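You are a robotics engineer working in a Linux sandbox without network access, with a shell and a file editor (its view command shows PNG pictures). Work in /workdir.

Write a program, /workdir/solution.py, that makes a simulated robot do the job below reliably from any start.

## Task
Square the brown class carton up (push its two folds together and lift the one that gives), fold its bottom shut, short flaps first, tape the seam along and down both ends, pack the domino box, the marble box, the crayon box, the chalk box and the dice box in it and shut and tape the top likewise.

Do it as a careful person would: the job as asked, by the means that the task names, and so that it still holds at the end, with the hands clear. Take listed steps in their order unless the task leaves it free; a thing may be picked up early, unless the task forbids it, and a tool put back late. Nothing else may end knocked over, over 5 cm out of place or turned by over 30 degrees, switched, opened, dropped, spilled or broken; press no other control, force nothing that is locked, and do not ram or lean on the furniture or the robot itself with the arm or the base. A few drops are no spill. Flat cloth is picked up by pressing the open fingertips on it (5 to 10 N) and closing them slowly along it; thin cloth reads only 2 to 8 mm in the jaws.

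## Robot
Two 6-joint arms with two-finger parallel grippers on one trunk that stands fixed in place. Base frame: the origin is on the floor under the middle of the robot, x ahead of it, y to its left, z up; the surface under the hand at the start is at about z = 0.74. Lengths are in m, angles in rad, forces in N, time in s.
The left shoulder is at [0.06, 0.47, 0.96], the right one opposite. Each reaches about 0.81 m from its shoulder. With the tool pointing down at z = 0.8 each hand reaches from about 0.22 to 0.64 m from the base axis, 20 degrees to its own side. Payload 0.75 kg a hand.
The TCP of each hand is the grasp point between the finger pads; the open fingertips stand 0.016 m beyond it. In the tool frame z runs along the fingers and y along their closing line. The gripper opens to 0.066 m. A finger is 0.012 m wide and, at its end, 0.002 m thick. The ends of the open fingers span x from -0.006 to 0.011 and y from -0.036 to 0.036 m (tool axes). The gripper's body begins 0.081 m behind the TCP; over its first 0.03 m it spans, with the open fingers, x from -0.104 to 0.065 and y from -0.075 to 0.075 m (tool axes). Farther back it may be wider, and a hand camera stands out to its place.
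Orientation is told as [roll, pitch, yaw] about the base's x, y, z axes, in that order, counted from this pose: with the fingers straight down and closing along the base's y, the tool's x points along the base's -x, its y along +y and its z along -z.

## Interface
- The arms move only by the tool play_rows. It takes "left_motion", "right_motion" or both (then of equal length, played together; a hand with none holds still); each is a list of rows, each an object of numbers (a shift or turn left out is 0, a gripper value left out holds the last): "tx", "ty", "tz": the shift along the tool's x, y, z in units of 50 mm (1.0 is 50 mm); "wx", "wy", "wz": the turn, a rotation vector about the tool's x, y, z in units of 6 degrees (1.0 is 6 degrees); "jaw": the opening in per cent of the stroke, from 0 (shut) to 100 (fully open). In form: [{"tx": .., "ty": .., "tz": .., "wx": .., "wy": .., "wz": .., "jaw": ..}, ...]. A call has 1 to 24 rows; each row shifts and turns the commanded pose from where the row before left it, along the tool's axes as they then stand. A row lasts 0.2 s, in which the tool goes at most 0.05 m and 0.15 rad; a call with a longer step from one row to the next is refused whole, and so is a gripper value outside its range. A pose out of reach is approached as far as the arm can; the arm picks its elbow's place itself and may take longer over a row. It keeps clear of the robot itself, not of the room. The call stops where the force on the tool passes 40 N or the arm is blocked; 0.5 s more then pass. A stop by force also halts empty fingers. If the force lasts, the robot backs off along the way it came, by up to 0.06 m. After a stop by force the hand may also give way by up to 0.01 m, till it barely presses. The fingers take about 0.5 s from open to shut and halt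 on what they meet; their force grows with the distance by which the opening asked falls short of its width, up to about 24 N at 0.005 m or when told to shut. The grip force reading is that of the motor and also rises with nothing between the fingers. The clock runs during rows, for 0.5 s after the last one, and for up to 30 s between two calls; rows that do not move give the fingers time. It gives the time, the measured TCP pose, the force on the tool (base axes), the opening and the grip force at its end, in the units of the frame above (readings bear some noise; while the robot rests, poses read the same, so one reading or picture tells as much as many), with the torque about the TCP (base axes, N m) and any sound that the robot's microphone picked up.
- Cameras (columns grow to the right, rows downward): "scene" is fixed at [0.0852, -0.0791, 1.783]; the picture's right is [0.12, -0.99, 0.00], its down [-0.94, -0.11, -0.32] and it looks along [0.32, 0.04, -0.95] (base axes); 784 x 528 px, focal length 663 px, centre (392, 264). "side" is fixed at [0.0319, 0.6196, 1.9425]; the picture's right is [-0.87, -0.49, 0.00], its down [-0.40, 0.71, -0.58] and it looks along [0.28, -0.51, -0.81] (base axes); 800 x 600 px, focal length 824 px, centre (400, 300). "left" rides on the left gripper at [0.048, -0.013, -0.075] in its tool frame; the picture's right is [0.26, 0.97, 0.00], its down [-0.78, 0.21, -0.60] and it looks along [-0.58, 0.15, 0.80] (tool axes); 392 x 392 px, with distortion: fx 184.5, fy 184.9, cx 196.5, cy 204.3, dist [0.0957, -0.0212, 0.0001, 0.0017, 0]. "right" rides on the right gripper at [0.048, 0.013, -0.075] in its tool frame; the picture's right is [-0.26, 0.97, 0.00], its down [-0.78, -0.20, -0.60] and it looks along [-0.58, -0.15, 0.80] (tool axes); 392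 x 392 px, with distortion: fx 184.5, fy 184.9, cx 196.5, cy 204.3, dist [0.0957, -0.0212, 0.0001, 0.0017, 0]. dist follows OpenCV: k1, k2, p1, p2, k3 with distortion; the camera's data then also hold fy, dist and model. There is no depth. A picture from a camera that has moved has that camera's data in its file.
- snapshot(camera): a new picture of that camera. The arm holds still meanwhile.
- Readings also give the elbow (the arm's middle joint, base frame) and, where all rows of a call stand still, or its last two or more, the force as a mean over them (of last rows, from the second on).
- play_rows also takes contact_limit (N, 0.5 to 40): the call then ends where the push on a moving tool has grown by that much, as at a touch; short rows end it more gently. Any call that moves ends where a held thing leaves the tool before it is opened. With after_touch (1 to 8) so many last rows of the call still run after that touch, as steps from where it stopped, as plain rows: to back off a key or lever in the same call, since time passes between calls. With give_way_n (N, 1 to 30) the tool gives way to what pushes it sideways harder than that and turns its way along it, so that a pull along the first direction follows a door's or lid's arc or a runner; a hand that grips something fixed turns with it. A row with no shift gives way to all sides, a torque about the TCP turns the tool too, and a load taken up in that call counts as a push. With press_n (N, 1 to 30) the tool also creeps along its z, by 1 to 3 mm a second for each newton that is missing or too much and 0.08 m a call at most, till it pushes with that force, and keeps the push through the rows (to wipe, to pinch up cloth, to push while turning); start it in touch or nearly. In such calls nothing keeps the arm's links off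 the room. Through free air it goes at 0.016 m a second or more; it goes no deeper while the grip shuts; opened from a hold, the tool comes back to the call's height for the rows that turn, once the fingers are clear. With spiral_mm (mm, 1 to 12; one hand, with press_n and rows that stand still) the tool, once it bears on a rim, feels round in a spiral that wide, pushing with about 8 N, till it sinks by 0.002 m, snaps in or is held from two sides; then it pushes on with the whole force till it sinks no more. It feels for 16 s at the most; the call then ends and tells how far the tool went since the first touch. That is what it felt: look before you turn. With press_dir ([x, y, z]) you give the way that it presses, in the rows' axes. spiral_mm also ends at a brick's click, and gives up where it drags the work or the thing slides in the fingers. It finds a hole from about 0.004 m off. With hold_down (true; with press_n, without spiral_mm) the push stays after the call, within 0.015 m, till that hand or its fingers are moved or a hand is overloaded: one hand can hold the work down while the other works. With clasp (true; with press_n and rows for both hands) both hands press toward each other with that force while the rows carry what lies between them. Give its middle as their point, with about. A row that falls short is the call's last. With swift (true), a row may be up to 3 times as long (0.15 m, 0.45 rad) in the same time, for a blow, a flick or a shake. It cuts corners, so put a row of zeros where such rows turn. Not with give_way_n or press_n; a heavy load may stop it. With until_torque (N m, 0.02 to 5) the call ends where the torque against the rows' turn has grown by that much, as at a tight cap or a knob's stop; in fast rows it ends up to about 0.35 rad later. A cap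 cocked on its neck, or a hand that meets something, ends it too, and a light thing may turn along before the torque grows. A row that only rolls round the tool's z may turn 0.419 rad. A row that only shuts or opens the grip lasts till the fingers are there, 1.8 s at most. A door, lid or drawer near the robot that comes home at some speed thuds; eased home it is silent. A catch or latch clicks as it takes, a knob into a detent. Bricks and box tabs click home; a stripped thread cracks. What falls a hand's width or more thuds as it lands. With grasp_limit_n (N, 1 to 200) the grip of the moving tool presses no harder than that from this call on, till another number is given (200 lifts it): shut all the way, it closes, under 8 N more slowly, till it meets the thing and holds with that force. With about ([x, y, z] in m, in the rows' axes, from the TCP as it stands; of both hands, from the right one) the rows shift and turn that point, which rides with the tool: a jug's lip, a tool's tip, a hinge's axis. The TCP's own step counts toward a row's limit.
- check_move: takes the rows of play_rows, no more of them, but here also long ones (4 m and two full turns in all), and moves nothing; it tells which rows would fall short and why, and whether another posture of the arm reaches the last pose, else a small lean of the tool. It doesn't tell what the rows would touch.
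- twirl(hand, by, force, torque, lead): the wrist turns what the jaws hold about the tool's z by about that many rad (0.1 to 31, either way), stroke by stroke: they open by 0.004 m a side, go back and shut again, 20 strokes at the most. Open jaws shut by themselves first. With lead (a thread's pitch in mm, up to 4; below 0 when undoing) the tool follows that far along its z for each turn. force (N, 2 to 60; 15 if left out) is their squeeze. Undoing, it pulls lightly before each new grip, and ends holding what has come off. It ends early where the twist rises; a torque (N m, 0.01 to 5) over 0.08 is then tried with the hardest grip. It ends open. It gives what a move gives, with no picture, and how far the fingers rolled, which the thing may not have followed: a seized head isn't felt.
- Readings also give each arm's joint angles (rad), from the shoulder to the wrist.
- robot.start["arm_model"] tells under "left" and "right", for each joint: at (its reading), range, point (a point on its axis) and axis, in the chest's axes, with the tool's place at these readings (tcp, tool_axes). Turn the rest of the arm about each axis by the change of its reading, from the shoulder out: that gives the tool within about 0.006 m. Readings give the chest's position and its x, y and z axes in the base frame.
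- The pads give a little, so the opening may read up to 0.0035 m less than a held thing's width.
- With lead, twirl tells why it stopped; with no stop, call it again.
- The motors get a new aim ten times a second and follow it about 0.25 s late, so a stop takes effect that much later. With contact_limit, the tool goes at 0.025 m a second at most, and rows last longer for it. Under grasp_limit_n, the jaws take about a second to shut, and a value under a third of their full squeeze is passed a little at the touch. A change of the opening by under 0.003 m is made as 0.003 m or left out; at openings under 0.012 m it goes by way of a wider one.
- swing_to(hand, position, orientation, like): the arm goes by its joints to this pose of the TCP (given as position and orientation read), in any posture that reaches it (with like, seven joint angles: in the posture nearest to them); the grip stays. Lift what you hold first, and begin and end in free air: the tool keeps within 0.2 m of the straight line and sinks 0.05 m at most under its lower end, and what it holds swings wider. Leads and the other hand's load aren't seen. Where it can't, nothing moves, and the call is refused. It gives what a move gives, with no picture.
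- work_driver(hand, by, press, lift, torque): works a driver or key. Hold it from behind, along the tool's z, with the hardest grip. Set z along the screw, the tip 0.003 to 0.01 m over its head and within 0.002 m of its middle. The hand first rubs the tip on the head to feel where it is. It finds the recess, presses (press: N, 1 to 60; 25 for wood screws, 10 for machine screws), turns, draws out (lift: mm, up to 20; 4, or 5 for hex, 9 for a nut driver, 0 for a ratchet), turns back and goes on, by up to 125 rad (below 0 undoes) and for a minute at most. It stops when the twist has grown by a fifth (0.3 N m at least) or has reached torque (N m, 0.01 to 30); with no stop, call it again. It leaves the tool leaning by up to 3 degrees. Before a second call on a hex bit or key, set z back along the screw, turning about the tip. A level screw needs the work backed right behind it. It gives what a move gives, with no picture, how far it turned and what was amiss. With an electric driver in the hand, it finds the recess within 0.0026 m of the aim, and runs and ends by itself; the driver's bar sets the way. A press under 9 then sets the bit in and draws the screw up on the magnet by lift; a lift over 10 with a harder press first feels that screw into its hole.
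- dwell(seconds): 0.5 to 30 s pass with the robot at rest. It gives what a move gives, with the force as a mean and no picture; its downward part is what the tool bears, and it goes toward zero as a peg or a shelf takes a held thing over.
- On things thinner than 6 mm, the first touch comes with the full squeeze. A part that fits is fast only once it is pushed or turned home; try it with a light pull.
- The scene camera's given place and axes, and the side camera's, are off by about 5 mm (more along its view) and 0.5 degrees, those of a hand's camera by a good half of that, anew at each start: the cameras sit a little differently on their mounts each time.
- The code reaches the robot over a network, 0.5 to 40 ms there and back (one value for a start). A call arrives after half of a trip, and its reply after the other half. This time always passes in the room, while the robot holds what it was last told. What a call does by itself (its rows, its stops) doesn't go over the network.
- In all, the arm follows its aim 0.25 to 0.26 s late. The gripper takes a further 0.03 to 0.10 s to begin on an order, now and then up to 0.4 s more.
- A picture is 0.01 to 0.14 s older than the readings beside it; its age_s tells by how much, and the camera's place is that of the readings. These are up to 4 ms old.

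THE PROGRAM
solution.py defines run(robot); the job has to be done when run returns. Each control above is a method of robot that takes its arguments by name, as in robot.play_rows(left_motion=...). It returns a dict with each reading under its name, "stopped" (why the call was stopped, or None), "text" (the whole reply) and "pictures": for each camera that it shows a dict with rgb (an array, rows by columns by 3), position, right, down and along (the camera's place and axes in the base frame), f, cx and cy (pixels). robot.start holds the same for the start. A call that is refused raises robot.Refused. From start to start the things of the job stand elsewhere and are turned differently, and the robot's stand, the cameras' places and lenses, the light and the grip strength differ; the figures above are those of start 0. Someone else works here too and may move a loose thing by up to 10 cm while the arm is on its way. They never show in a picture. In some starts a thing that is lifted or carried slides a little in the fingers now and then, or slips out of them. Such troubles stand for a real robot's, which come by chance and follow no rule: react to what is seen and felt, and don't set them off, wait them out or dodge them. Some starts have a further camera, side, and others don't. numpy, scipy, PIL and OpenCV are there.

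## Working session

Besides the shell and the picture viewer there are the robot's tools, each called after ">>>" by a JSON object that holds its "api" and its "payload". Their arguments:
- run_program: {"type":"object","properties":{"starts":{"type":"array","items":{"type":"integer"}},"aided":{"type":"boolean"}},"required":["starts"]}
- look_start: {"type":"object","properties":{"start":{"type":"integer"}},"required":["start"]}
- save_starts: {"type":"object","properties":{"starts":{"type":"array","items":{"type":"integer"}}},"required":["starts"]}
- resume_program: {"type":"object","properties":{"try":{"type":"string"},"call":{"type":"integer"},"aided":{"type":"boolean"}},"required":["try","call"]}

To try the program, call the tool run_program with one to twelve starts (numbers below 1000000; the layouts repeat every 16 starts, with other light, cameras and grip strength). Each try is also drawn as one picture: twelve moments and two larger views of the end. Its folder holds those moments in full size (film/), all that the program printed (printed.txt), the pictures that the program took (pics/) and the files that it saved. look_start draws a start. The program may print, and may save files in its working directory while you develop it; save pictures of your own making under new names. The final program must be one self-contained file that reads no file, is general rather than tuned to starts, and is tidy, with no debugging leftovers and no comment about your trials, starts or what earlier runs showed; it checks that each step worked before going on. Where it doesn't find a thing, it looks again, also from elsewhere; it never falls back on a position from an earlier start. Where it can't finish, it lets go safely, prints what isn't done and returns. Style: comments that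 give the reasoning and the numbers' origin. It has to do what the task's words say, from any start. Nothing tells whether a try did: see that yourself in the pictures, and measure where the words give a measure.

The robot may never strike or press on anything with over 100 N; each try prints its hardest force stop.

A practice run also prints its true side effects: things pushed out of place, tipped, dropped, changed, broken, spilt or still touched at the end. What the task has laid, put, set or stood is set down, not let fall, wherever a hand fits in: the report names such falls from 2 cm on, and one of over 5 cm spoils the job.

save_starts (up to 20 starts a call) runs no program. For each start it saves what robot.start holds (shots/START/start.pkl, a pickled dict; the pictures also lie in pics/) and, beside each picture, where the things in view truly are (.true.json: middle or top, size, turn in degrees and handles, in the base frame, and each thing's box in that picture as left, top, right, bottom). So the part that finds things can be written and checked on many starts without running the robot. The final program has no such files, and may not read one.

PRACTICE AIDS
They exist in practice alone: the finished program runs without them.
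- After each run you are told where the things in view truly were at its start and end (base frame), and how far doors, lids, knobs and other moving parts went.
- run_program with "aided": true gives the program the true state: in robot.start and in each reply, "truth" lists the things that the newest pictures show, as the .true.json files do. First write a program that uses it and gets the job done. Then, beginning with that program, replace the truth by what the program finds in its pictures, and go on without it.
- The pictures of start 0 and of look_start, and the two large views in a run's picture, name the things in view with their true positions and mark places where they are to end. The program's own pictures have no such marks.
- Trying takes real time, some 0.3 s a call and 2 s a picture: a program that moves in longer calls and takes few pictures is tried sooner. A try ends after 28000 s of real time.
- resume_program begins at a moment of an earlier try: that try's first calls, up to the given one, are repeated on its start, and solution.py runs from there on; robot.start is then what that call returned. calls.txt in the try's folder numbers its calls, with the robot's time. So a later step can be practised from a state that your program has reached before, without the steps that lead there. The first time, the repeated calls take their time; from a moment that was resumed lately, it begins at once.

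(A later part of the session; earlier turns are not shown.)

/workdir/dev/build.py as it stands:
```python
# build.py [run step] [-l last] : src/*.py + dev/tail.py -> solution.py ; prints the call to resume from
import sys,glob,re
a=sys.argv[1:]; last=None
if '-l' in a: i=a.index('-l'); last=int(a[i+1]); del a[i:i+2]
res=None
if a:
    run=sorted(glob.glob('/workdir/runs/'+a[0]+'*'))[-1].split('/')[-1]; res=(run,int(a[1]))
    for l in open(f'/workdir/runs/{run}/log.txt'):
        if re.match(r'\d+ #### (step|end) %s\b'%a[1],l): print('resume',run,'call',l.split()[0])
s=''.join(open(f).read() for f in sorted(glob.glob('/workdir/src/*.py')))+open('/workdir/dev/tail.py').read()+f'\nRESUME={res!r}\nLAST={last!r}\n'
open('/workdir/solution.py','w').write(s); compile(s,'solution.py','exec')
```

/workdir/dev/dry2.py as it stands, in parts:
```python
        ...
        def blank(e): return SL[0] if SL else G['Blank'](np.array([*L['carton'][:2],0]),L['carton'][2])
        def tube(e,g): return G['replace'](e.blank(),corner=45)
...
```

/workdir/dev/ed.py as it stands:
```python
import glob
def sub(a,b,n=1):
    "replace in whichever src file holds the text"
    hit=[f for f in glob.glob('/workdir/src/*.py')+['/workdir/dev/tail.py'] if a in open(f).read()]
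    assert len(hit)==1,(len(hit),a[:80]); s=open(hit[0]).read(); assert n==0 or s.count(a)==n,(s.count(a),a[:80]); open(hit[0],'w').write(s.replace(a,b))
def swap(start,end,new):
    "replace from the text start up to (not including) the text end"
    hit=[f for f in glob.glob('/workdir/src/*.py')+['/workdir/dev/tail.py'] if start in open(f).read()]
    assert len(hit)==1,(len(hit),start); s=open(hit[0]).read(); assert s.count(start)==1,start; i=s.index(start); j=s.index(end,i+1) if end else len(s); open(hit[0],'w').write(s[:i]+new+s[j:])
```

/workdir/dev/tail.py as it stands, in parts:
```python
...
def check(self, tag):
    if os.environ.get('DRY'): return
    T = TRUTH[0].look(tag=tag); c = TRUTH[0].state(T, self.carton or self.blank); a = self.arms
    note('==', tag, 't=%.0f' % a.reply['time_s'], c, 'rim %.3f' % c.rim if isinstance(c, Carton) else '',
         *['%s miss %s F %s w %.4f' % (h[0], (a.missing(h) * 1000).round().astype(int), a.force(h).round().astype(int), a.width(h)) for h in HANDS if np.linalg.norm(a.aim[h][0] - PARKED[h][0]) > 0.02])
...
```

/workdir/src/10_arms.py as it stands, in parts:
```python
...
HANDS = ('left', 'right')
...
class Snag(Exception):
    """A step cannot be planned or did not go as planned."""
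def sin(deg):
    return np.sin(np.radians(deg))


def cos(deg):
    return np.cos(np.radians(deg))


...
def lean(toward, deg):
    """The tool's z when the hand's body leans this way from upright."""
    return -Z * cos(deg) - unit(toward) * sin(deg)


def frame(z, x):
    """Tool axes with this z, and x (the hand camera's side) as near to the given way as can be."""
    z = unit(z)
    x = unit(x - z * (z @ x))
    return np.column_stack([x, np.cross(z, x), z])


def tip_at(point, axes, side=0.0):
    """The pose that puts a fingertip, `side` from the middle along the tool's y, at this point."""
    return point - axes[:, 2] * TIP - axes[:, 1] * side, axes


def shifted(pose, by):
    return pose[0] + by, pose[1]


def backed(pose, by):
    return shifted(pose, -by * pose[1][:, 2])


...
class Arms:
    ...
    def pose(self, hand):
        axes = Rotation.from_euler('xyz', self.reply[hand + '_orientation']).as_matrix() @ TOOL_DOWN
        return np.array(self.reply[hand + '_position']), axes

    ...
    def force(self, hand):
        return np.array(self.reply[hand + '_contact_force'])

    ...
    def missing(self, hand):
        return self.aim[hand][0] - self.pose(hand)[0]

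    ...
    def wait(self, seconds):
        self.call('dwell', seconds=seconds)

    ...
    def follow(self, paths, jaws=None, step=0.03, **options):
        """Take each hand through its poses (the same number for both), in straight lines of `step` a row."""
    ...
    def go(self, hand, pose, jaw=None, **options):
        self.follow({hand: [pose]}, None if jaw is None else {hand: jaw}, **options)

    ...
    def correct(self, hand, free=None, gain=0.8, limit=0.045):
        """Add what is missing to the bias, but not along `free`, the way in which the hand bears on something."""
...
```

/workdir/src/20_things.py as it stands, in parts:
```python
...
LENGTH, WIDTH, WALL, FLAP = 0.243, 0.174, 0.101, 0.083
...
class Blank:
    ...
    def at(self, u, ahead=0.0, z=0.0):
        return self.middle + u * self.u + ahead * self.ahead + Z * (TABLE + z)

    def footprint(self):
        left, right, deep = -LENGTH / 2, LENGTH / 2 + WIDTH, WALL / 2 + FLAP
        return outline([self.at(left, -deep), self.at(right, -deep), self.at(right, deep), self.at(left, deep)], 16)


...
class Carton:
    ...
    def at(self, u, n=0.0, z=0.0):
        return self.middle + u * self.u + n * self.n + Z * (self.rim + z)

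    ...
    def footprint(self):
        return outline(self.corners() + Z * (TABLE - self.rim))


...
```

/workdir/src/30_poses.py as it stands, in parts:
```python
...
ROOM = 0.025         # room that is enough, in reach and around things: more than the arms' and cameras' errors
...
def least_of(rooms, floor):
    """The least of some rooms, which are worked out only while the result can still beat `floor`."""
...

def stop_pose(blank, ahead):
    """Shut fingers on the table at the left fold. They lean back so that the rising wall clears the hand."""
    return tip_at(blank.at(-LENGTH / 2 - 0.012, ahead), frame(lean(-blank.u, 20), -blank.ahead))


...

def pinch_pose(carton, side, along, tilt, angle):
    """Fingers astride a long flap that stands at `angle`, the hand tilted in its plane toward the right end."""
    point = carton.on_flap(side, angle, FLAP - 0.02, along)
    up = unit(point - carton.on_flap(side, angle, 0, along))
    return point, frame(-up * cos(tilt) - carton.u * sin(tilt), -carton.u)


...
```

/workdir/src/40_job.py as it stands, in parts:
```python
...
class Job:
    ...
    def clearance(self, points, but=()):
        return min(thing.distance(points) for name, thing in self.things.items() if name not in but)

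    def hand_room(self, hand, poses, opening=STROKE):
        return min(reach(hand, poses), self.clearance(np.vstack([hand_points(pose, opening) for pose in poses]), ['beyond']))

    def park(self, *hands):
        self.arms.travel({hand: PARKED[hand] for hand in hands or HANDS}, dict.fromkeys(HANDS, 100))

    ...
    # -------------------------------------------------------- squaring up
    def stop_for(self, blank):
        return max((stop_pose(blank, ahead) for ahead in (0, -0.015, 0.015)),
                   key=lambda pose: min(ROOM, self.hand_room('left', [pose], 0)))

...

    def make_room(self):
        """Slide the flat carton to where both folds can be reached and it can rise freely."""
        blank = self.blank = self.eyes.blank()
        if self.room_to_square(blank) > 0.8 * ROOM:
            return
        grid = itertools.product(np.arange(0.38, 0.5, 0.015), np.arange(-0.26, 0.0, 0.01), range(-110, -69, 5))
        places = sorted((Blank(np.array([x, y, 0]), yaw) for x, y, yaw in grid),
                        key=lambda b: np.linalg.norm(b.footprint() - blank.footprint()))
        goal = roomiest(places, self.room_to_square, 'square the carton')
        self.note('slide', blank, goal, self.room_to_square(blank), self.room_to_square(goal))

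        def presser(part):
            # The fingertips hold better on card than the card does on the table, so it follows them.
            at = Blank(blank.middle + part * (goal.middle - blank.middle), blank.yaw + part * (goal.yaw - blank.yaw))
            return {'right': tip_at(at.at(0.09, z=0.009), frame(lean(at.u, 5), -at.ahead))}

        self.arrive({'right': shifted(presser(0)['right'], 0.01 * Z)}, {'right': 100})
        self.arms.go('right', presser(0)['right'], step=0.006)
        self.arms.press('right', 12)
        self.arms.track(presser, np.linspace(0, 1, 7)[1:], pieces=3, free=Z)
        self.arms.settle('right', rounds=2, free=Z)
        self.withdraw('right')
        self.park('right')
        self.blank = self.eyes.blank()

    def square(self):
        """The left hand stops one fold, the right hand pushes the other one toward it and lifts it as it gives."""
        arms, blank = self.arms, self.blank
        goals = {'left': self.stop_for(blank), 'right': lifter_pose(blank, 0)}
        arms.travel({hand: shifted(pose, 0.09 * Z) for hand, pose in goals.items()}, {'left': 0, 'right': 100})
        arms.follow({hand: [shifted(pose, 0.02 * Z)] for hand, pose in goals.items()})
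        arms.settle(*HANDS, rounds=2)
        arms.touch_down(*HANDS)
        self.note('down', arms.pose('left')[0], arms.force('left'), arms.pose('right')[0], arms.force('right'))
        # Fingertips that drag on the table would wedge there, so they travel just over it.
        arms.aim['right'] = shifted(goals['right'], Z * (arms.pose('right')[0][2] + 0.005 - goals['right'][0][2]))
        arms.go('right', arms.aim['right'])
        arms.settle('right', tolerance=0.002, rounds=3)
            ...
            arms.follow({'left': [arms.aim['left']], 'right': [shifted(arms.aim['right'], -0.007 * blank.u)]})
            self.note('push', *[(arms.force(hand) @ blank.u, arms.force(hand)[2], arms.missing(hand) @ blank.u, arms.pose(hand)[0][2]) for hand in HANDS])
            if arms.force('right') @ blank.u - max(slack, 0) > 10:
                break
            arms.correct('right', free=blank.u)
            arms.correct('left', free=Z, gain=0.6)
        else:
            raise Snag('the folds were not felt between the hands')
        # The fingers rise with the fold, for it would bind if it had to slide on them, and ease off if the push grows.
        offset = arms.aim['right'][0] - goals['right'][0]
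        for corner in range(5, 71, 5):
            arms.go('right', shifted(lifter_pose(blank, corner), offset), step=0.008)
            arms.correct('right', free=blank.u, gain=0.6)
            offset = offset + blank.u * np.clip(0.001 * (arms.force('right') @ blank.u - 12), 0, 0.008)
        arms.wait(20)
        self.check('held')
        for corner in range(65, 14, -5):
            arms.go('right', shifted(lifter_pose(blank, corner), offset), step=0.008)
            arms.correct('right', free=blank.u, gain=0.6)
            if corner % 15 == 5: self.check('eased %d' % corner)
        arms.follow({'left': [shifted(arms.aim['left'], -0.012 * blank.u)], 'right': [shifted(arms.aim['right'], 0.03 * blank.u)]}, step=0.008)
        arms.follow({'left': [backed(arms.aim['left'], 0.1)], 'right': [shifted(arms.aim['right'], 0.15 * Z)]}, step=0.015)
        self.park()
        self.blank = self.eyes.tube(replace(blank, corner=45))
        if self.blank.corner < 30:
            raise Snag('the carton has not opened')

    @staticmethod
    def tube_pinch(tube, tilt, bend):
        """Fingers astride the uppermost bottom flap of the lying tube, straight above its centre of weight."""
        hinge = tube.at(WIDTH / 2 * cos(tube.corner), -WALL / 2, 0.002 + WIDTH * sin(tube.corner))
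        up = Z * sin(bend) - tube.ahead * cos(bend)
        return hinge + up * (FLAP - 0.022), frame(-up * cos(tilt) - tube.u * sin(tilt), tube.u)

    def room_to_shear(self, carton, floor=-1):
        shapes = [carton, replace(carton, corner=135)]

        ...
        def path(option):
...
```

```bash
cd /workdir && for r in 004 005 006 007 008 009 010 011 012; do echo "--- $r"; tail -22 runs/${r}*/printed.txt | cut -c1-170; done 2>/dev/null | head -190
```

```text
--- 004
#5 t=9.5  l p [0.353 0.05  0.785] err [ 2.1 -1.5  5.6] [-0.2 -0.5 -0.1] F [ 0.1 -0.4  1.1] T [0.09, 0.0, 0.0] w 0.0659 0.1
#5 t=9.5  r p [ 0.466 -0.404  0.779] err [0.9 3.4 1.5] [0.6 0.1 0. ] F [ 0.1 -0.3  0.7] T [0.01, 0.03, 0.04] w 0.0659 0.0
#6 t=10.2  l p [0.353 0.049 0.78 ] err [ 2.4 -1.7  6. ] [-0.3 -0.5 -0.1] F [ 0.  -0.1  0.4] T [0.13, 0.04, -0.03] w 0.0659 0.1
#6 t=10.2  r p [ 0.466 -0.404  0.773] err [0.9 3.4 2.4] [ 0.6 -0.1  0.1] F [-0.4 -1.4  0.9] T [0.03, 0.04, 0.08] w 0.0659 0.1
#7 t=10.9  l p [0.353 0.05  0.772] err [ 1.9 -0.9  4.7] [-0.  -0.3 -0.2] F [0.  0.7 1. ] T [0.09, 0.04, -0.03] w 0.0659 0.1
#7 t=10.9  r p [ 0.466 -0.402  0.769] err [0.4 4.5 3.5] [0.6 0.1 0. ] F [-2.7 -0.3  4.2] T [-0.24, 0.01, -0.07] w 0.0659 0.1
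#8 t=11.7  l p [0.353 0.049 0.768] err [ 2.6 -1.7  6.3] [-0.2 -0.5 -0. ] F [-0.3  0.   0.4] T [0.09, 0.01, 0.01] w 0.0659 0.0
#8 t=11.7  r p [ 0.464 -0.398  0.763] err [-0.7  9.2  3.9] [0.8 0.3 0.5] F [-3.1  1.8  8. ] T [-0.63, -0.08, -0.09] w 0.0659 0.0
#9 t=12.4  l p [0.353 0.05  0.761] err [ 2.5 -1.5  5.1] [-0.2 -0.5 -0. ] F [-0.5 -0.5  0.8] T [0.07, 0.06, -0.02] w 0.0659 0.1
#9 t=12.4  r p [ 0.466 -0.398  0.763] err [0.8 9.2 9.5] [ 0.7  0.3 -0.2] F [-7.   1.2 19.3] T [-1.59, -0.21, -0.33] w 0.0659 0.0
#10 t=13.1  l p [0.353 0.049 0.757] err [ 2.4 -1.6  7. ] [-0.2 -0.3 -0.2] F [-0.7  2.7  6.1] T [0.11, 0.2, -0.04] w 0.0659 0.1
#10 t=13.1  r p [ 0.468 -0.398  0.763] err [ 3.1  9.4 15.5] [ 0.7  0.3 -1.1] F [-9.7  1.3 26.5] T [-2.19, -0.34, -0.62] w 0.0659 0.0
#11 t=13.8  l p [0.353 0.049 0.757] err [ 2.6 -1.9 12.9] [-0.3 -0.5 -0.5] F [-5.1  9.6 17.9] T [0.15, 0.71, -0.27] w 0.0659 0.1
#11 t=13.8  r p [ 0.472 -0.398  0.762] err [ 6.9  9.2 20.7] [ 0.7 -0.1 -1.8] F [-13.    2.2  32.4] T [-2.7, -0.42, -0.83] w 0.0659 0.0
   STOP stopped in row 1 (right hand): the force on the tool passed its limit at 40 N (the readings are from after the stop); the commanded pose is now the measured one
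#12 t=14.9  l p [0.353 0.049 0.757] err [0. 0. 0.] [0. 0. 0.] F [-2.1  1.   4.4] T [-0.08, 0.13, -0.06] w 0.0659 0.1
#12 t=14.9  r p [ 0.475 -0.397  0.763] err [0. 0. 0.] [0. 0. 0.] F [-2.4  0.   8. ] T [-0.87, -0.14, -0.23] w 0.0659 0.1
--- 005
bbf=0 btf=0 bw=178 fbf=0 ftf=0 lbf=0 ltf=0 lw=2
#12 t=13.6  l p [0.362 0.029 0.757] err [4.9 2.6 5.9] [-0.1 -0.3  0.2] F [-2.5  6.8  7.8] T [0.0, 0.34, -0.09] w 0.0659 0.1
#12 t=13.6  r p [ 0.463 -0.387  0.759] err [  6.9 -17.3  -2.9] [ 0.3 -0.7 -0.3] F [ 6.4 -7.9  2.6] T [-0.1, 0.12, 0.29] w 0.0655 0.0
bbf=0 btf=0 bw=178 fbf=0 ftf=0 lbf=0 ltf=0 lw=2
#14 t=14.4  l p [0.365 0.032 0.757] err [7.9 4.8 6.2] [ 0.  -0.5 -0.2] F [-2.5 10.  12.8] T [0.01, 0.46, -0.28] w 0.0659 0.1
#14 t=14.4  r p [ 0.46  -0.386  0.759] err [  5.4 -20.   -6.9] [ 0.1 -0.4  0. ] F [ 4.1 -8.8 -2. ] T [-0.04, -0.12, 0.31] w 0.0659 0.0
bbf=0 btf=0 bw=178 fbf=0 ftf=0 lbf=0 ltf=0 lw=2
#16 t=15.1  l p [0.365 0.032 0.757] err [8.1 5.2 6.2] [ 0.  -0.5 -0.4] F [-3.3  9.1 11.3] T [-0.01, 0.37, -0.22] w 0.0659 0.0
#16 t=15.1  r p [ 0.46  -0.386  0.762] err [  6.3 -23.5  -7.4] [-0.  -0.4 -0.2] F [  4.9 -10.3  -2.7] T [-0.07, -0.11, 0.37] w 0.0659 0.0
bbf=0 btf=0 bw=178 fbf=0 ftf=0 lbf=0 ltf=0 lw=2
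#18 t=15.9  l p [0.365 0.032 0.757] err [8.1 5.2 6.2] [ 0.1 -0.4 -0.4] F [-4.5  9.9 11.4] T [0.01, 0.35, -0.25] w 0.0659 0.0
#18 t=15.9  r p [ 0.461 -0.386  0.767] err [  7.6 -27.1  -6.6] [-0.1 -0.5 -0.3] F [  5.1 -11.9  -2.1] T [-0.06, -0.09, 0.38] w 0.0659 0.1
bbf=0 btf=0 bw=178 fbf=0 ftf=0 lbf=0 ltf=0 lw=2
#20 t=16.6  l p [0.365 0.032 0.757] err [8.3 5.2 6.1] [ 0.2 -0.5 -0.2] F [-4.  10.6 12.4] T [0.03, 0.41, -0.21] w 0.0659 0.0
#20 t=16.6  r p [ 0.462 -0.385  0.77 ] err [  9.5 -30.7  -7.4] [-0.2 -0.7 -0.4] F [  4.9 -13.3  -1.7] T [-0.06, -0.05, 0.44] w 0.0659 0.1
bbf=0 btf=0 bw=178 fbf=0 ftf=0 lbf=0 ltf=0 lw=2
#22 t=17.4  l p [0.366 0.033 0.757] err [8.8 6.3 6.3] [ 0.2 -0.5 -0.2] F [-3.8 12.5 18. ] T [0.07, 0.67, -0.35] w 0.0659 0.0
#22 t=17.4  r p [ 0.461 -0.384  0.775] err [ 10.2 -33.6  -6.3] [-0.4 -0.8 -0.4] F [  5.4 -13.9  -1.1] T [-0.08, -0.12, 0.44] w 0.0659 0.0
bbf=0 btf=0 bw=178 fbf=0 ftf=0 lbf=0 ltf=0 lw=2
#24 t=18.1  l p [0.367 0.034 0.757] err [9.9 7.2 6. ] [ 0.3 -0.4 -0.3] F [-3.7 11.  12.9] T [0.04, 0.5, -0.23] w 0.0659 0.1
#24 t=18.1  r p [ 0.461 -0.383  0.778] err [ 10.9 -35.9  -7.5] [-0.4 -0.8 -0.6] F [  5.1 -15.2  -1. ] T [-0.12, 0.0, 0.5] w 0.0659 0.0
bbf=0 btf=0 bw=171.3 fbf=0 ftf=0 lbf=0 ltf=0 lw=8.7
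--- 006
bbf=0 btf=0 bw=162.4 fbf=0 ftf=0 lbf=0 ltf=0 lw=17.6
#28 t=20.5  l p [0.367 0.034 0.757] err [9.8 7.  6. ] [ 0.3 -0.4 -0.3] F [-3.9 10.  12.8] T [0.04, 0.45, -0.33] w 0.0659 0.1
#28 t=20.5  r p [ 0.453 -0.37   0.829] err [  3.5 -24.8  -6.9] [-0.3  0.2 -0.5] F [ 1.3 -9.4 -0.1] T [-0.08, 0.0, 0.31] w 0.0659 0.1
bbf=0 btf=0 bw=153.1 fbf=0 ftf=0 lbf=0 ltf=0 lw=26.9
#30 t=21.6  l p [0.367 0.034 0.757] err [9.9 7.  6. ] [ 0.3 -0.4 -0.3] F [-3.1  9.9 12.2] T [0.07, 0.47, -0.33] w 0.0659 0.1
#30 t=21.6  r p [ 0.452 -0.357  0.852] err [  5.7 -27.   -5.9] [-0.4 -0.1 -0.7] F [  1.7 -10.7   3.6] T [-0.06, 0.05, 0.33] w 0.0659 0.0
bbf=0 btf=0 bw=143.6 fbf=0 ftf=0 lbf=0 ltf=0 lw=36.4
#32 t=23.8  l p [0.365 0.039 0.767] err [10.1  2.5  5.9] [ 0.9 -2.9 -0.9] F [-2.1  7.2  7.5] T [0.85, -0.32, -0.21] w 0.0659 0.0
#32 t=23.8  r p [ 0.449 -0.345  0.853] err [  2.9 -15.6  -4.9] [-0.3  0.2 -0.3] F [ 1.2 -8.8  2.5] T [-0.05, 0.04, 0.24] w 0.0659 0.0
bbf=0 btf=0 bw=141 fbf=0 ftf=0.3 lbf=0 ltf=0 lw=39
#34 t=25.0  l p [0.365 0.039 0.768] err [10.3  2.4  6.4] [ 0.4 -2.9 -0.9] F [-1.2  6.2  9.1] T [0.96, -0.42, -0.02] w 0.0659 0.2
#34 t=25.0  r p [ 0.445 -0.329  0.874] err [  4.5 -20.4  -4.8] [-0.3  0.3 -0.6] F [-0.3 -9.2  3.9] T [-0.07, 0.07, 0.28] w 0.0659 0.0
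bbf=0 btf=0 bw=131.8 fbf=0 ftf=0.3 lbf=0 ltf=0 lw=48.2 rbf=-0
#36 t=26.3  l p [0.365 0.039 0.768] err [10.6  2.6  6.4] [ 0.3 -2.9 -0.8] F [-0.8  5.   7.3] T [0.77, -0.34, 0.07] w 0.0659 0.1
#36 t=26.3  r p [ 0.438 -0.291  0.897] err [  5.4 -15.8   0.5] [-0.2 -0.2 -0.5] F [-1.9 -8.6  9.1] T [-0.03, 0.34, 0.31] w 0.0659 0.1
bbf=0 btf=0 bw=114.5 fbf=0 ftf=0.3 lbf=0 ltf=0 lw=65.5 rbf=-0
#38 t=27.7  l p [0.365 0.04  0.767] err [10.7  2.9  6.3] [ 0.3 -2.9 -0.8] F [-2.3  5.6 10.6] T [1.06, -0.63, 0.27] w 0.0655 0.2
#38 t=27.7  r p [ 0.428 -0.245  0.913] err [ 4.6 -6.5  8.3] [ 0.6 -0.5 -0.8] F [-0.4 -4.6  9.6] T [-0.1, 0.43, 0.14] w 0.0657 0.1
bbf=0 btf=0 bw=97 fbf=0 ftf=0.3 lbf=0 ltf=0 lw=83 rbf=-0
#40 t=28.8  l p [0.365 0.039 0.768] err [10.1  2.1  6.8] [ 0.2 -2.9 -0.8] F [0.7 3.  6.8] T [0.68, -0.36, -0.05] w 0.0659 0.0
#40 t=28.8  r p [ 0.418 -0.216  0.908] err [ 0.9 -3.5  2.7] [ 0.3  0.2 -0.6] F [-0.6 -2.2  0.2] T [0.0, 0.0, -0.03] w 0.0659 0.0
bbf=0 btf=0 bw=86 fbf=0.1 ftf=0.3 lbf=0 ltf=0 lw=94 rbf=-0
--- 007
43 bbf=0 bw=94 fbf=0.1 lbf=0 ltf=0 lw=86 rbf=-0 rtf=-0 rw=86 [0.4, -0.106, 0.92] [ 3.  -0.1  0.4]
45 bbf=0 bw=103.2 fbf=0.1 lbf=0 ltf=0 lw=76.8 rbf=-0 rtf=-0 rw=76.8 [0.406, -0.132, 0.915] [2.7 0.3 0.7]
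47 bbf=0 bw=112.1 fbf=0.1 lbf=0 ltf=0 lw=67.9 rbf=-0 rtf=-0 rw=67.9 [0.411, -0.155, 0.907] [ 3.  -0.6 -0.1]
49 bbf=0 bw=121 fbf=0.1 lbf=0 ltf=0 lw=59 rbf=-0 rtf=-0 rw=59 [0.418, -0.177, 0.895] [ 0.9 -1.2  0.9]
51 bbf=0 bw=120.8 fbf=0.1 lbf=0 ltf=0 lw=59.2 rbf=-0 rtf=-0 rw=59.2 [0.417, -0.178, 0.894] [ 0.24 -0.85  0.94]
54 bbf=0 bw=91.2 fbf=0.1 lbf=0 ltf=0 lw=88.8 rbf=-0 rtf=-0 rw=88.8 [0.398, -0.096, 0.923] [-0.6 -2.3 -0.8]
56 bbf=0 bw=91.2 fbf=0.1 lbf=0 ltf=0 lw=88.8 rbf=-0 rtf=-0 rw=88.8 [0.4, -0.059, 0.943] [-1.9 -3.3  0.7]
58 bw=107 fbf=0.1 ftf=1.8 lbf=0 ltf=0 lw=73 rbf=-0 rtf=-0 rw=73 [0.407, -0.053, 0.97] [-2.4 -9.7  3.6]
60 bbf=0 bw=114.4 fbf=0.1 lbf=0 ltf=0 lw=65.6 rbf=0.4 rtf=-0 rw=65.6 [0.405, -0.093, 0.956] [ 3.8  1.3 -1.8]
62 bbf=0 bw=117.9 fbf=0.1 lbf=0 ltf=0 lw=62.1 rbf=0.7 rtf=-0 rw=62.1 [0.416, -0.141, 0.923] [ 2.1  1.6 -0.9]
64 bbf=0 bw=117.9 fbf=0.1 lbf=0 ltf=0 lw=62.1 rbf=0.7 rtf=-0 rw=62.1 [0.416, -0.141, 0.923] [ 2.27  0.25 -0.74]
--- 008
51 bbf=0 btf=0 bw=134.6 lbf=0 ltf=0 lw=45.4 rbf=-0 rtf=-0 rw=45.4 [0.421, -0.207, 0.867] [ 0.9 -0.6  0.5]
53 bbf=0 btf=0 bw=146.2 lbf=0 ltf=0 lw=33.8 rbf=-0 rtf=-0 rw=33.8 [0.427, -0.228, 0.84] [0.6 0.7 1.2]
55 bbf=0 btf=0 bw=154.1 lbf=0 ltf=0 lw=25.9 rbf=-0 rtf=-0 rw=25.9 [0.429, -0.24, 0.82] [ 1.6 -0.5  0.9]
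57 bbf=0 bw=154.1 fbf=0.2 lbf=0 ltf=0 lw=25.9 rbf=-0 rtf=-0 rw=25.9 [0.429, -0.24, 0.82] [1.3 0.5 1.4]
Traceback (most recent call last):
  File "solution.py", line 11, in run
    b.go('right',tip(15,0.21),step=0.01); rep()
                                          ~~~^^
  File "solution.py", line 8, in rep
    b.snap('side'); print(b.n,b.angles(),b.thing('back wall')['centre'],b.F('right'))
                                         ~~~~~~~~~~~~~~~~~~~~^^^^^^^^^^
TypeError: 'NoneType' object is not subscriptable
--- 009
#47 t=35.4  l p [ 0.372 -0.033  0.973] err [ 0.8 -4.1 39.9] [-3.3 -1.7  0.3] F [-10.2  15.3  31.4] T [0.15, -0.22, 0.24] w 0.0659 0.1
   STOP stopped in row 4 (left hand): the force on the tool passed its limit at 40 N (the readings are from after the stop); the commanded pose is now the measured one
50 105 bbf=0 btf=0 bw=124 fbf=0 ftf=0.8 lbf=1.4 ltf=0 lw=56 rw=56 [0.449, -0.279, 0.844]
#50 t=38.0  l p [ 0.365 -0.01   0.946] err [ 0.2 -6.4 19. ] [-2.  -1.4 -0.4] F [ 2.8 -2.1  0. ] T [0.06, 0.01, -0.03] w 0.0659 0.0
52 120 bbf=0 btf=0 bw=124 fbf=0 ftf=0.8 lbf=1.4 ltf=0 lw=56 rw=56 [0.449, -0.279, 0.844]
#52 t=39.4  l p [0.361 0.014 0.93 ] err [ 2.6 -6.4 19.9] [-2.  -1.4 -0.4] F [ 2.5 -3.9  0.1] T [0.08, 0.02, -0.04] w 0.0659 0.1
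54 135 bbf=0 btf=0 bw=124 fbf=0 ftf=0.8 lbf=1.4 ltf=0 lw=56 rw=56 [0.449, -0.279, 0.844]
#54 t=41.0  l p [0.356 0.034 0.903] err [ 2.5 -6.8 19.4] [-2.1 -1.4 -0.4] F [ 2.2 -3.2 -0.7] T [0.09, 0.05, 0.0] w 0.0659 0.0
56 150 bbf=0 btf=0 bw=124 fbf=0 ftf=0.8 lbf=1.4 ltf=0 lw=56 rw=56 [0.449, -0.279, 0.844]
#56 t=42.5  l p [0.355 0.045 0.878] err [  5.2 -11.   29.6] [-3.1 -2.1 -0.5] F [ 1.6 -1.5  0.8] T [0.11, 0.04, -0.07] w 0.0659 0.1
58 135 bbf=0 btf=0 bw=124 fbf=0 ftf=0.8 lbf=1.4 ltf=0 lw=56 rw=56 [0.449, -0.279, 0.844]
#58 t=44.1  l p [0.357 0.036 0.9  ] err [ 3.2 -4.2 16.7] [-2.2 -1.2 -0.2] F [-0.4 -0.6 -1.9] T [-0.1, 0.0, 0.01] w 0.0659 0.1
60 120 bbf=0 btf=0 bw=124 fbf=0 ftf=0.8 lbf=1.4 ltf=0 lw=56 rw=56 [0.449, -0.279, 0.844]
#60 t=45.6  l p [0.36  0.016 0.94 ] err [ 1.8 -4.2 29.6] [-3.2 -2.1 -0.3] F [-2.3  1.4 -0.3] T [-0.11, -0.03, 0.03] w 0.0659 0.1
62 105 bbf=0 btf=0 bw=124 fbf=0 ftf=0.8 lbf=1.4 ltf=0 lw=56 rw=56 [0.449, -0.279, 0.844]
#62 t=47.0  l p [ 0.366 -0.007  0.96 ] err [ 1.2 -3.7 32.2] [-3.3 -2.1 -0.2] F [-2.2  2.7  0. ] T [-0.08, -0.03, 0.01] w 0.0659 0.1
64 95 bbf=0 btf=0 bw=124 fbf=0 ftf=0.8 lbf=1.4 ltf=0 lw=56 rw=56 [0.449, -0.279, 0.844]
#64 t=48.2  l p [ 0.37  -0.022  0.965] err [ 1.4 -2.  32.7] [-3.3 -2.1 -0.3] F [-2.7  4.1 -0.7] T [-0.11, -0.04, 0.01] w 0.0659 0.0
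66 90 bbf=0 btf=0 bw=124 fbf=0 ftf=0.8 lbf=1.4 ltf=0 lw=56 rw=56 [0.449, -0.279, 0.844]
#66 t=49.1  l p [ 0.374 -0.032  0.966] err [ 3.  -3.  33.3] [-3.2 -2.1 -0.2] F [-2.9  2.9 -1. ] T [-0.08, -0.06, 0.02] w 0.0659 0.0
68  bbf=0 btf=0 bw=124 fbf=0 ftf=0.8 lbf=1.4 ltf=0 lw=56 rw=56 [0.449, -0.279, 0.844]
70  bbf=0 btf=0 bw=124 fbf=0 ftf=0.8 lbf=1.4 ltf=0 lw=56 rw=56 [0.449, -0.279, 0.844]
--- 010
[array([ 1.589,  0.339,  2.436, -1.749,  1.503, -1.931]), array([ 1.589,  0.339,  2.436,  1.392, -1.503,  1.21 ])]
#75 t=74.5  r p [ 0.247 -0.163  0.945] err [0.8 2.5 1.6] [ 0.5  0.3 -0.5] F [-0.2 -0.1  0.3] T [-0.01, 0.01, 0.0] w 0.0659 0.0
79  bbf=0 btf=0 bw=124 fbf=0 ftf=0.8 lbf=1.4 ltf=0 lw=56 rbf=-0 [0.449, -0.279, 0.844]
#80 t=77.5  r p [ 0.347 -0.143  0.942] err [-1.5  0.5 -0.8] [-0.   0.2 -0.5] F [-0.99 -1.51  1.47] T [0.01, -0.07, 0.02] w 0.0025 23.8
81  bbf=0 btf=0 bw=127.3 fbf=0 ftf=0.8 lbf=-0.4 ltf=0 lw=52.7 rbf=0.1 [0.452, -0.282, 0.84]
83  bbf=0 btf=0 bw=118.6 fbf=0 ftf=0.8 lbf=-1 ltf=0 lw=61.4 rbf=0.1 [0.448, -0.267, 0.852]
85  bbf=0 btf=0 bw=116.8 fbf=0 ftf=0.8 lbf=-6.2 ltf=0 lw=63.2 rbf=0.1 [0.443, -0.275, 0.882]
#85 t=80.4  r p [ 0.378 -0.152  1.014] err [ -1.1  -2.1 -12.6] [-2.1  0.3 -0.1] F [-0.3  0.8 -1.5] T [-0.08, -0.19, 0.03] w 0.0025 23.7
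87  bbf=0 btf=0 bw=117.4 fbf=0 ftf=0.8 lbf=-9.5 ltf=0 lw=62.6 rbf=0.1 [0.446, -0.277, 0.887]
#87 t=81.6  r p [ 0.389 -0.155  1.022] err [-20.1   2.3 -29.3] [  1.2 -13.5  -0. ] F [ 0.1  0.1 -1.1] T [-0.12, -0.31, 0.02] w 0.0027 23.6
89  bbf=0 btf=-0 bw=117.6 fbf=0 ftf=0.8 lbf=-9.7 ltf=0 lw=62.4 rbf=0.1 [0.446, -0.277, 0.887]
#89 t=82.3  r p [ 0.389 -0.154  1.022] err [-50.9   9.4 -13.5] [  5.9 -35.    0.4] F [ 0.2  0.5 -1.4] T [-0.2, -0.31, 0.04] w 0.0027 24.0
91  bbf=0 btf=-0 bw=117.7 fbf=0 ftf=0.8 lbf=-9.6 ltf=0 lw=62.3 rbf=0.1 [0.446, -0.277, 0.887]
#91 t=83.1  r p [ 0.389 -0.154  1.022] err [-80.8  15.8  32. ] [ 10.8 -57.1   0.5] F [-1.1  0.2 -0.3] T [-0.15, -0.23, -0.05] w 0.0027 23.9
#92 t=84.8  r p [ 0.413 -0.125  1.02 ] err [-56.6  44.6  75.8] [ 14.3 -58.5   2.7] F [-6.   3.5 12.3] T [-0.15, -0.23, -0.12] w 0.0027 24.4
93  bbf=0 btf=-0 bw=123.9 fbf=0 ftf=0.8 lbf=-0.2 ltf=0 lw=56.1 rbf=0.1 [0.462, -0.262, 0.893]
95  bbf=0 btf=0 bw=115.1 fbf=0 ftf=1 lbf=-2.5 ltf=0 lw=64.9 rbf=0.1 [0.465, -0.268, 0.872]
97  bbf=0 btf=0 bw=108.5 fbf=0 ftf=1 lbf=-3.2 ltf=0 lw=71.5 rbf=0.1 rw=71.5 [0.425, -0.272, 0.878]
--- 011
#75 t=74.1  r p [ 0.246 -0.163  0.945] err [0.6 2.8 1.5] [ 0.1  0.1 -0.3] F [-0.2  0.3  0.3] T [-0.01, 0.0, 0.0] w 0.0659 0.0
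79  bbf=0 btf=0 bw=124 fbf=0 ftf=0.8 lbf=1.4 ltf=0 lw=56 rbf=-0 [0.449, -0.279, 0.844]
#80 t=77.1  r p [ 0.347 -0.144  0.942] err [-1.6  0.2 -0.9] [-0.3  0.  -0.5] F [-0.87 -1.49  1.24] T [0.0, -0.06, 0.01] w 0.0025 24.3
81  bbf=0 btf=0 bw=127.3 fbf=0 ftf=0.8 lbf=-0.4 ltf=0 lw=52.7 rbf=0.1 [0.452, -0.282, 0.84]
83  bbf=0 btf=0 bw=118.4 fbf=0 ftf=0.8 lbf=-0.9 ltf=0 lw=61.6 rbf=0.1 [0.448, -0.268, 0.852]
85  bbf=0 btf=0 bw=116.8 fbf=0 ftf=0.8 lbf=-6.4 ltf=0 lw=63.2 rbf=0.1 [0.442, -0.275, 0.882]
#85 t=80.0  r p [ 0.378 -0.153  1.014] err [ -1.4  -2.4 -12.5] [-2.2  0.4 -0.1] F [ 0.3  0.3 -1.6] T [-0.05, -0.17, 0.0] w 0.0025 23.7
87  bbf=0 btf=-0 bw=117.9 fbf=0 ftf=0.8 lbf=-4.9 ltf=0 lw=62.1 rbf=0.1 [0.426, -0.287, 0.909]
#87 t=81.6  r p [ 0.409 -0.159  1.045] err [-0.4 -2.2 -6.1] [-1.2 -0.3  0.3] F [-1.2 -1.4 -0.7] T [-0.09, -0.18, 0.1] w 0.0027 24.1
89  bbf=0 btf=-0.6 bw=110.3 fbf=0 ftf=0.8 lbf=-1.1 ltf=0 lw=69.7 rbf=0.1 [0.387, -0.292, 0.911]
#89 t=83.1  r p [ 0.438 -0.165  1.028] err [-1.5 -1.9 -6.7] [-0.5  0.2  0. ] F [-1.7 -2.5 -2.6] T [-0.02, -0.1, 0.06] w 0.0025 24.0
91  bbf=0 btf=-0.6 bw=110.5 fbf=0 ftf=0.8 lbf=-5.6 ltf=0 lw=69.5 rbf=0.1 [0.386, -0.305, 0.892]
#91 t=84.7  r p [ 0.47  -0.172  0.984] err [-0.3 -2.1 -6.5] [-0.5  0.3 -0.3] F [-3.  -3.1 -2.6] T [0.05, -0.19, -0.01] w 0.0025 23.7
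#92 t=86.4  r p [ 0.471 -0.166  0.949] err [0.8 3.7 5. ] [ 0.2 -0.5 -0.1] F [1.7 0.6 9.1] T [-0.23, 0.07, -0.02] w 0.0025 23.9
93  bbf=0 btf=3.9 bw=110.5 fbf=0 ftf=0.9 lbf=1 ltf=0 lw=69.5 rbf=0.1 [0.381, -0.303, 0.877]
95  bbf=0 btf=1.8 bw=110.4 fbf=0 ftf=0.9 lbf=0.7 ltf=0 lw=69.6 rbf=0.1 [0.381, -0.303, 0.876]
97  bbf=0 bw=110.4 fbf=0 ftf=0.9 lbf=0.7 ltf=0 lw=69.6 rbf=0.1 rw=69.6 [0.381, -0.303, 0.876]
--- 012
   ?? out of reach right 1 [ 0.39  -0.02   1.007]
   !! 104 right hand out of reach, approached as far as the arm can: row 2 (row 2: the arm is stretched; short by 0.011 m and 0.0 rad)
   ?? out of reach right 0 [ 0.388 -0.035  1.068]
108 m [ 0.289 -0.449] L,W 0.254 0.1794 yaw -154.3 bbf=0 bw=129.3 fbf=-11.2 ftf=0 lbf=19.3 ltf=0 lw=50.7 rbf=0.1 rw=50.7
Traceback (most recent call last):
  File "solution.py", line 16, in run
    b.jgo('left',pl+Z*0.08,RL); b.jgo('right',pr+Z*0.08,RR)
    ~~~~~^^^^^^^^^^^^^^^^^^^^^
  File "/workdir/dev/bot.py", line 71, in jgo
    assert q1 is not None,('no ik',p)
           ^^^^^^^^^^^^^^
AssertionError: ('no ik', array([ 0.391, -0.329,  1.065]))
```

```bash
cd /workdir && cat > /tmp/e.py <<'EOF'
import sys; sys.path.insert(0,'/workdir/dev')
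from ed import *
swap("def stop_pose(","def pinch_pose(",'''def stop_pose(blank, ahead, corner=0):
    """Shut fingers on the table at the left fold. As the wall there rises they climb it and lean back, so that
    the hand clears both the wall and the goods behind it."""
    climb = np.clip((corner - 30) / 35, 0, 1)
    z = 0.055 * climb
    point = blank.at(-LENGTH / 2 - 0.012 + z * cos(corner) / sin(max(corner, 30)), ahead, z)
    return tip_at(point, frame(lean(-blank.u, 20 + 28 * climb), -blank.ahead))


def lifter_pose(blank, corner, radius=WIDTH):
    """Open fingers side by side at the right fold, which rises on an arc as the carton opens to `corner`."""
    point = blank.at(LENGTH / 2 + radius * cos(corner) + 0.018, z=radius * sin(corner))
    return tip_at(point, frame(lean(blank.u, 15), blank.u))


''')
swap("    def stop_for(","    def make_room(",'''    def stop_room(self, blank, ahead):
        return min(ROOM, self.hand_room('left', [stop_pose(blank, ahead, corner) for corner in (0, 50, 95)], 0))

    def stop_place(self, blank):
        return max((0, -0.015, 0.015), key=lambda ahead: self.stop_room(blank, ahead))

    def room_to_square(self, blank, floor=-1):
        def rooms():
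            yield self.clearance(blank.footprint()) + 0.012
            yield self.hand_room('right', [lifter_pose(blank, 0), lifter_pose(blank, 97)])
            yield self.stop_room(blank, self.stop_place(blank))
            yield self.hand_room('right', [backed(self.tube_pinch(replace(blank, corner=60), 0, 15), 0.05)])
        return least_of(rooms(), floor)

''')
sub("""        arms, blank = self.arms, self.blank
        goals = {'left': self.stop_for(blank), 'right': lifter_pose(blank, 0)}""","""        arms, blank = self.arms, self.blank
        ahead = self.stop_place(blank)
        goals = {'left': stop_pose(blank, ahead), 'right': lifter_pose(blank, 0)}""")
swap("        # The fingers rise with the fold,","    @staticmethod\n    def tube_pinch",'''        # The fingers rise with the fold, for it would bind if it had to slide on them, and ease off if the push grows.
        felt = {hand: arms.pose(hand)[0] - goals[hand][0] for hand in HANDS}
        radius = WIDTH + arms.missing('right') @ blank.u
        for corner in range(5, 101, 5):
            spoke = blank.u * cos(corner) + Z * sin(corner)
            poses = {'right': lifter_pose(blank, corner, radius)}
            if corner > 30:
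                poses['left'] = stop_pose(blank, ahead, corner)
            arms.follow({hand: [shifted(pose, felt[hand])] for hand, pose in poses.items()}, step=0.01)
            for hand in poses:
                arms.correct(hand, free=spoke if hand == 'right' else None, gain=0.6)
            radius += np.clip(0.001 * (arms.force('right') @ spoke - 12), 0, 0.006)
            if corner % 20 == 0: self.check('up %d %.3f' % (corner, radius))
        # Opened past square and kept there, the creases hold it up against its own weight.
        arms.wait(20)
        self.check('held')
        for corner in range(90, 39, -10):
            arms.go('right', shifted(lifter_pose(blank, corner), felt['right'] - 0.025 * Z + 0.0004 * (90 - corner) * blank.u), step=0.012)
            if corner % 20 == 0: self.check('eased %d' % corner)
        arms.follow({'left': [backed(arms.aim['left'], 0.08)], 'right': [backed(arms.aim['right'], 0.1)]}, step=0.02)
        self.park()
        self.blank = self.eyes.tube(replace(blank, corner=60))
        if self.blank.corner < 40:
            raise Snag('the carton has not opened')

''')
EOF
python3 /tmp/e.py && python3 dev/build.py 058 2 -l 4
```

```text
resume 058_start12 call 16
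```

>>> {"api": "resume_program", "payload": {"try": "058_start12", "call": 16, "aided": true}}

```text
start 12: the program ran to its end; ended at 126 s after 86 calls; force stops 0; side effects: none; picture: runs/063_start12/film.png
truly, at the start (base frame, m): domino box middle [0.512, 0.089, 0.767], turned 15.0 degrees; brown class carton inside top [0.352, -0.153, 0.828], turned -101.0 degrees; marble box middle [0.389, 0.036, 0.768], turned 8.0 degrees; crayon box middle [0.355, 0.203, 0.763], turned 10.0 degrees; chalk box middle [0.492, 0.187, 0.762], turned 17.0 degrees; dice box middle [0.375, 0.119, 0.765], turned 14.0 degrees; brown class carton left wall middle [0.402, -0.128, 0.749], turned to 2.0 degrees (shut 90.0, open 0.0); brown class carton left bottom flap middle [0.314, -0.11, 0.749], turned to 0.0 degrees (shut 90.0, open 0.0); brown class carton front bottom flap middle [0.304, -0.144, 0.742], turned to 0.0 degrees (shut 90.0, open 0.0); brown class carton left top flap middle [0.491, -0.145, 0.749], turned to 0.0 degrees (shut 90.0, open 0.0); brown class carton back wall middle [0.363, -0.329, 0.752], turned to 178.0 degrees (shut 90.0, open 0.0); brown class carton front top flap middle [0.488, -0.18, 0.742], turned to 0.0 degrees (shut 90.0, open 0.0); brown class carton back bottom flap middle [0.27, -0.31, 0.752], turned to 0.0 degrees (shut 90.0, open 0.0); brown class carton back top flap middle [0.455, -0.347, 0.752], turned to 0.0 degrees (shut 90.0, open 0.0); brown class carton right wall middle [0.356, -0.363, 0.745], turned to 2.0 degrees (shut 90.0, open 0.0); brown class carton right bottom flap middle [0.267, -0.346, 0.745], turned to -0.0 degrees (shut 90.0, open 0.0)
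truly, at the end (base frame, m): brown class carton middle [0.326, -0.227, 0.876], turned -53.0 degrees; domino box middle [0.512, 0.089, 0.767], turned 15.0 degrees; brown class carton inside top [0.395, -0.176, 0.921], turned -53.0 degrees; marble box middle [0.389, 0.036, 0.768], turned 7.0 degrees; crayon box middle [0.355, 0.203, 0.763], turned 10.0 degrees; chalk box middle [0.492, 0.187, 0.762], turned 17.0 degrees; dice box middle [0.375, 0.119, 0.765], turned 14.0 degrees; brown class carton right bottom flap middle [0.484, -0.317, 0.966], turned to 0.1 degrees (shut 90.0, open 0.0); brown class carton front bottom flap middle [0.326, -0.227, 0.97], turned to 0.5 degrees (shut 90.0, open 0.0)
truly, parts that move: brown class carton left wall turns from 90 (shut) to 0 (open) degrees: 2 at the start, 2 to 112.5 on the way, 58.2 at the end; brown class carton left bottom flap turns from 90 (shut) to 0 (open) degrees: 0 at the start, 0 to 0 on the way, 0 at the end; brown class carton front bottom flap turns from 90 (shut) to 0 (open) degrees: 0 at the start, 0 to 0.6 on the way, 0.5 at the end; brown class carton left top flap turns from 90 (shut) to 0 (open) degrees: 0 at the start, -1.4 to 0 on the way, -1.4 at the end; brown class carton back wall turns from 90 (shut) to 0 (open) degrees: 178 at the start, 67.5 to 178 on the way, 121.8 at the end; brown class carton front top flap turns from 90 (shut) to 0 (open) degrees: 0 at the start, 0 to 0 on the way, 0 at the end; brown class carton back bottom flap turns from 90 (shut) to 0 (open) degrees: 0 at the start, -10.4 to 1.6 on the way, 1.4 at the end; brown class carton back top flap turns from 90 (shut) to 0 (open) degrees: 0 at the start, 0 to 2.1 on the way, 1.6 at the end
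```

```bash
cd /workdir && cat > dev/lg.sh <<'EOF'
#!/bin/bash
# lg.sh [n runs] : the logs of the newest runs
for d in $(ls -d /workdir/runs/* | tail -${1:-1}); do echo "--- $(basename $d)"; grep -v -E "${2:- push }" $d/log.txt | cut -c1-220 | tail -${3:-60}; done
EOF
chmod +x dev/lg.sh; dev/lg.sh
```

```text
--- 063_start12
16 #### step 2 square t=23
28 down [ 0.402 -0.058  0.754] [-4.3  7.3  6.3] [ 0.337 -0.51   0.758] [-1.7 -0.2 10.2]
47 == up 20 0.158 t=52 B(0.401,-0.165 y-100.2 c21)  l miss [-12  -9  -3] F [-1 10  8] w 0.0000 r miss [ 2 14 -3] F [-2 -9 -1] w 0.0661
52 == up 40 0.158 t=56 B(0.406,-0.169 y-101.9 c43)  l miss [-11 -13  16] F [2 6 3] w 0.0000 r miss [ 0 14 -8] F [-2 -8  3] w 0.0661
57 == up 60 0.159 t=60 B(0.401,-0.189 y-102.8 c81)  l miss [-3 -2  7] F [ 5  4 -2] w 0.0000 r miss [  0   7 -16] F [ 2 -5  6] w 0.0661
62 == up 80 0.159 t=63 B(0.404,-0.178 y-103.0 c99)  l miss [ 1  3 -2] F [ 3 -2 -3] w 0.0000 r miss [  2   3 -14] F [-3 -2  0] w 0.0661
67 == up 100 0.159 t=67 B(0.406,-0.159 y-102.9 c111)  l miss [0 1 0] F [ 4 -1 -4] w 0.0000 r miss [  0   1 -14] F [-2 -3  0] w 0.0661
69 == held t=88 B(0.408,-0.158 y-102.5 c112)  l miss [ 0  1 -4] F [ 3 -1 -2] w 0.0000 r miss [ -2  -1 -15] F [ 0 -2  0] w 0.0661
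72 == eased 80 t=90 B(0.405,-0.156 y-104.0 c93)  l miss [ 0  1 -5] F [ 2  0 -2] w 0.0000 r miss [ -5  -6 -15] F [ 2 -1  5] w 0.0658
75 == eased 60 t=92 B(0.407,-0.155 y-102.6 c64)  l miss [ 1  1 -6] F [ 2 -2 -2] w 0.0000 r miss [ -2  -7 -11] F [3 1 0] w 0.0661
78 == eased 40 t=94 B(0.408,-0.155 y-102.6 c47)  l miss [ 1  1 -6] F [ 1 -2 -1] w 0.0000 r miss [ -4  -8 -17] F [ 0 -1  1] w 0.0661
84 eyes tube B(0.408,-0.152 y-103.0 c60)
84 #### step 3 stand_up t=101
84 stand (10 20 C(0.390,-0.200 y-50.0 c60 L0 R0 N0 F0)) 0.013
90 == pinched t=111 B(0.410,-0.143 y-103.1 c44)  r miss [-2  0 -1] F [ 1 -1  1] w 0.0038
92 == hanging t=115 C(0.412,-0.194 y-55.3 c41 L0 R0 N0 F-2) rim 0.932 r miss [2 0 2] F [-3 -2 -2] w 0.0026
102 eyes carton C(0.412,-0.220 y-53.1 c58 Lnan R0 N0 Fnan)
102 #### end 4
```

```bash
cd /workdir && python3 dev/build.py 063 4 -l 7; grep -n "lw=" runs/008_start0/printed.txt | cut -c1-120 | head; head -12 runs/008_start0/solution.py | cut -c1-200
```

```text
resume 063_start12 call 102
1:51 bbf=0 btf=0 bw=134.6 lbf=0 ltf=0 lw=45.4 rbf=-0 rtf=-0 rw=45.4 [0.421, -0.207, 0.867] [ 0.9 -0.6  0.5]
2:53 bbf=0 btf=0 bw=146.2 lbf=0 ltf=0 lw=33.8 rbf=-0 rtf=-0 rw=33.8 [0.427, -0.228, 0.84] [0.6 0.7 1.2]
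3:55 bbf=0 btf=0 bw=154.1 lbf=0 ltf=0 lw=25.9 rbf=-0 rtf=-0 rw=25.9 [0.429, -0.24, 0.82] [ 1.6 -0.5  0.9]
4:57 bbf=0 bw=154.1 fbf=0.2 lbf=0 ltf=0 lw=25.9 rbf=-0 rtf=-0 rw=25.9 [0.429, -0.24, 0.82] [1.3 0.5 1.4]
import sys; sys.path.insert(0,'/workdir/dev')
from bot import *
def run(robot):
    b=Bot(robot); b.load('007_start0',49); c,u,a=[b.extra[k] for k in 'cua']
    RR=b.cmd['right'][1]
    def tip(th,r=0.15): th=np.radians(th); return c+(0.12+r*np.cos(th))*u+r*np.sin(th)*Z+0.012*u-0.016*RR[:,2]
    def rep():
        b.snap('side'); print(b.n,b.angles(),b.thing('back wall')['centre'],b.F('right'))
    for th in (45,35,25,15):
        b.go('right',tip(th,0.165),step=0.01); rep()
    b.go('right',tip(15,0.21),step=0.01); rep()
    b.by('left',Z*0.15); b.by('right',Z*0.15+0.03*u)
```

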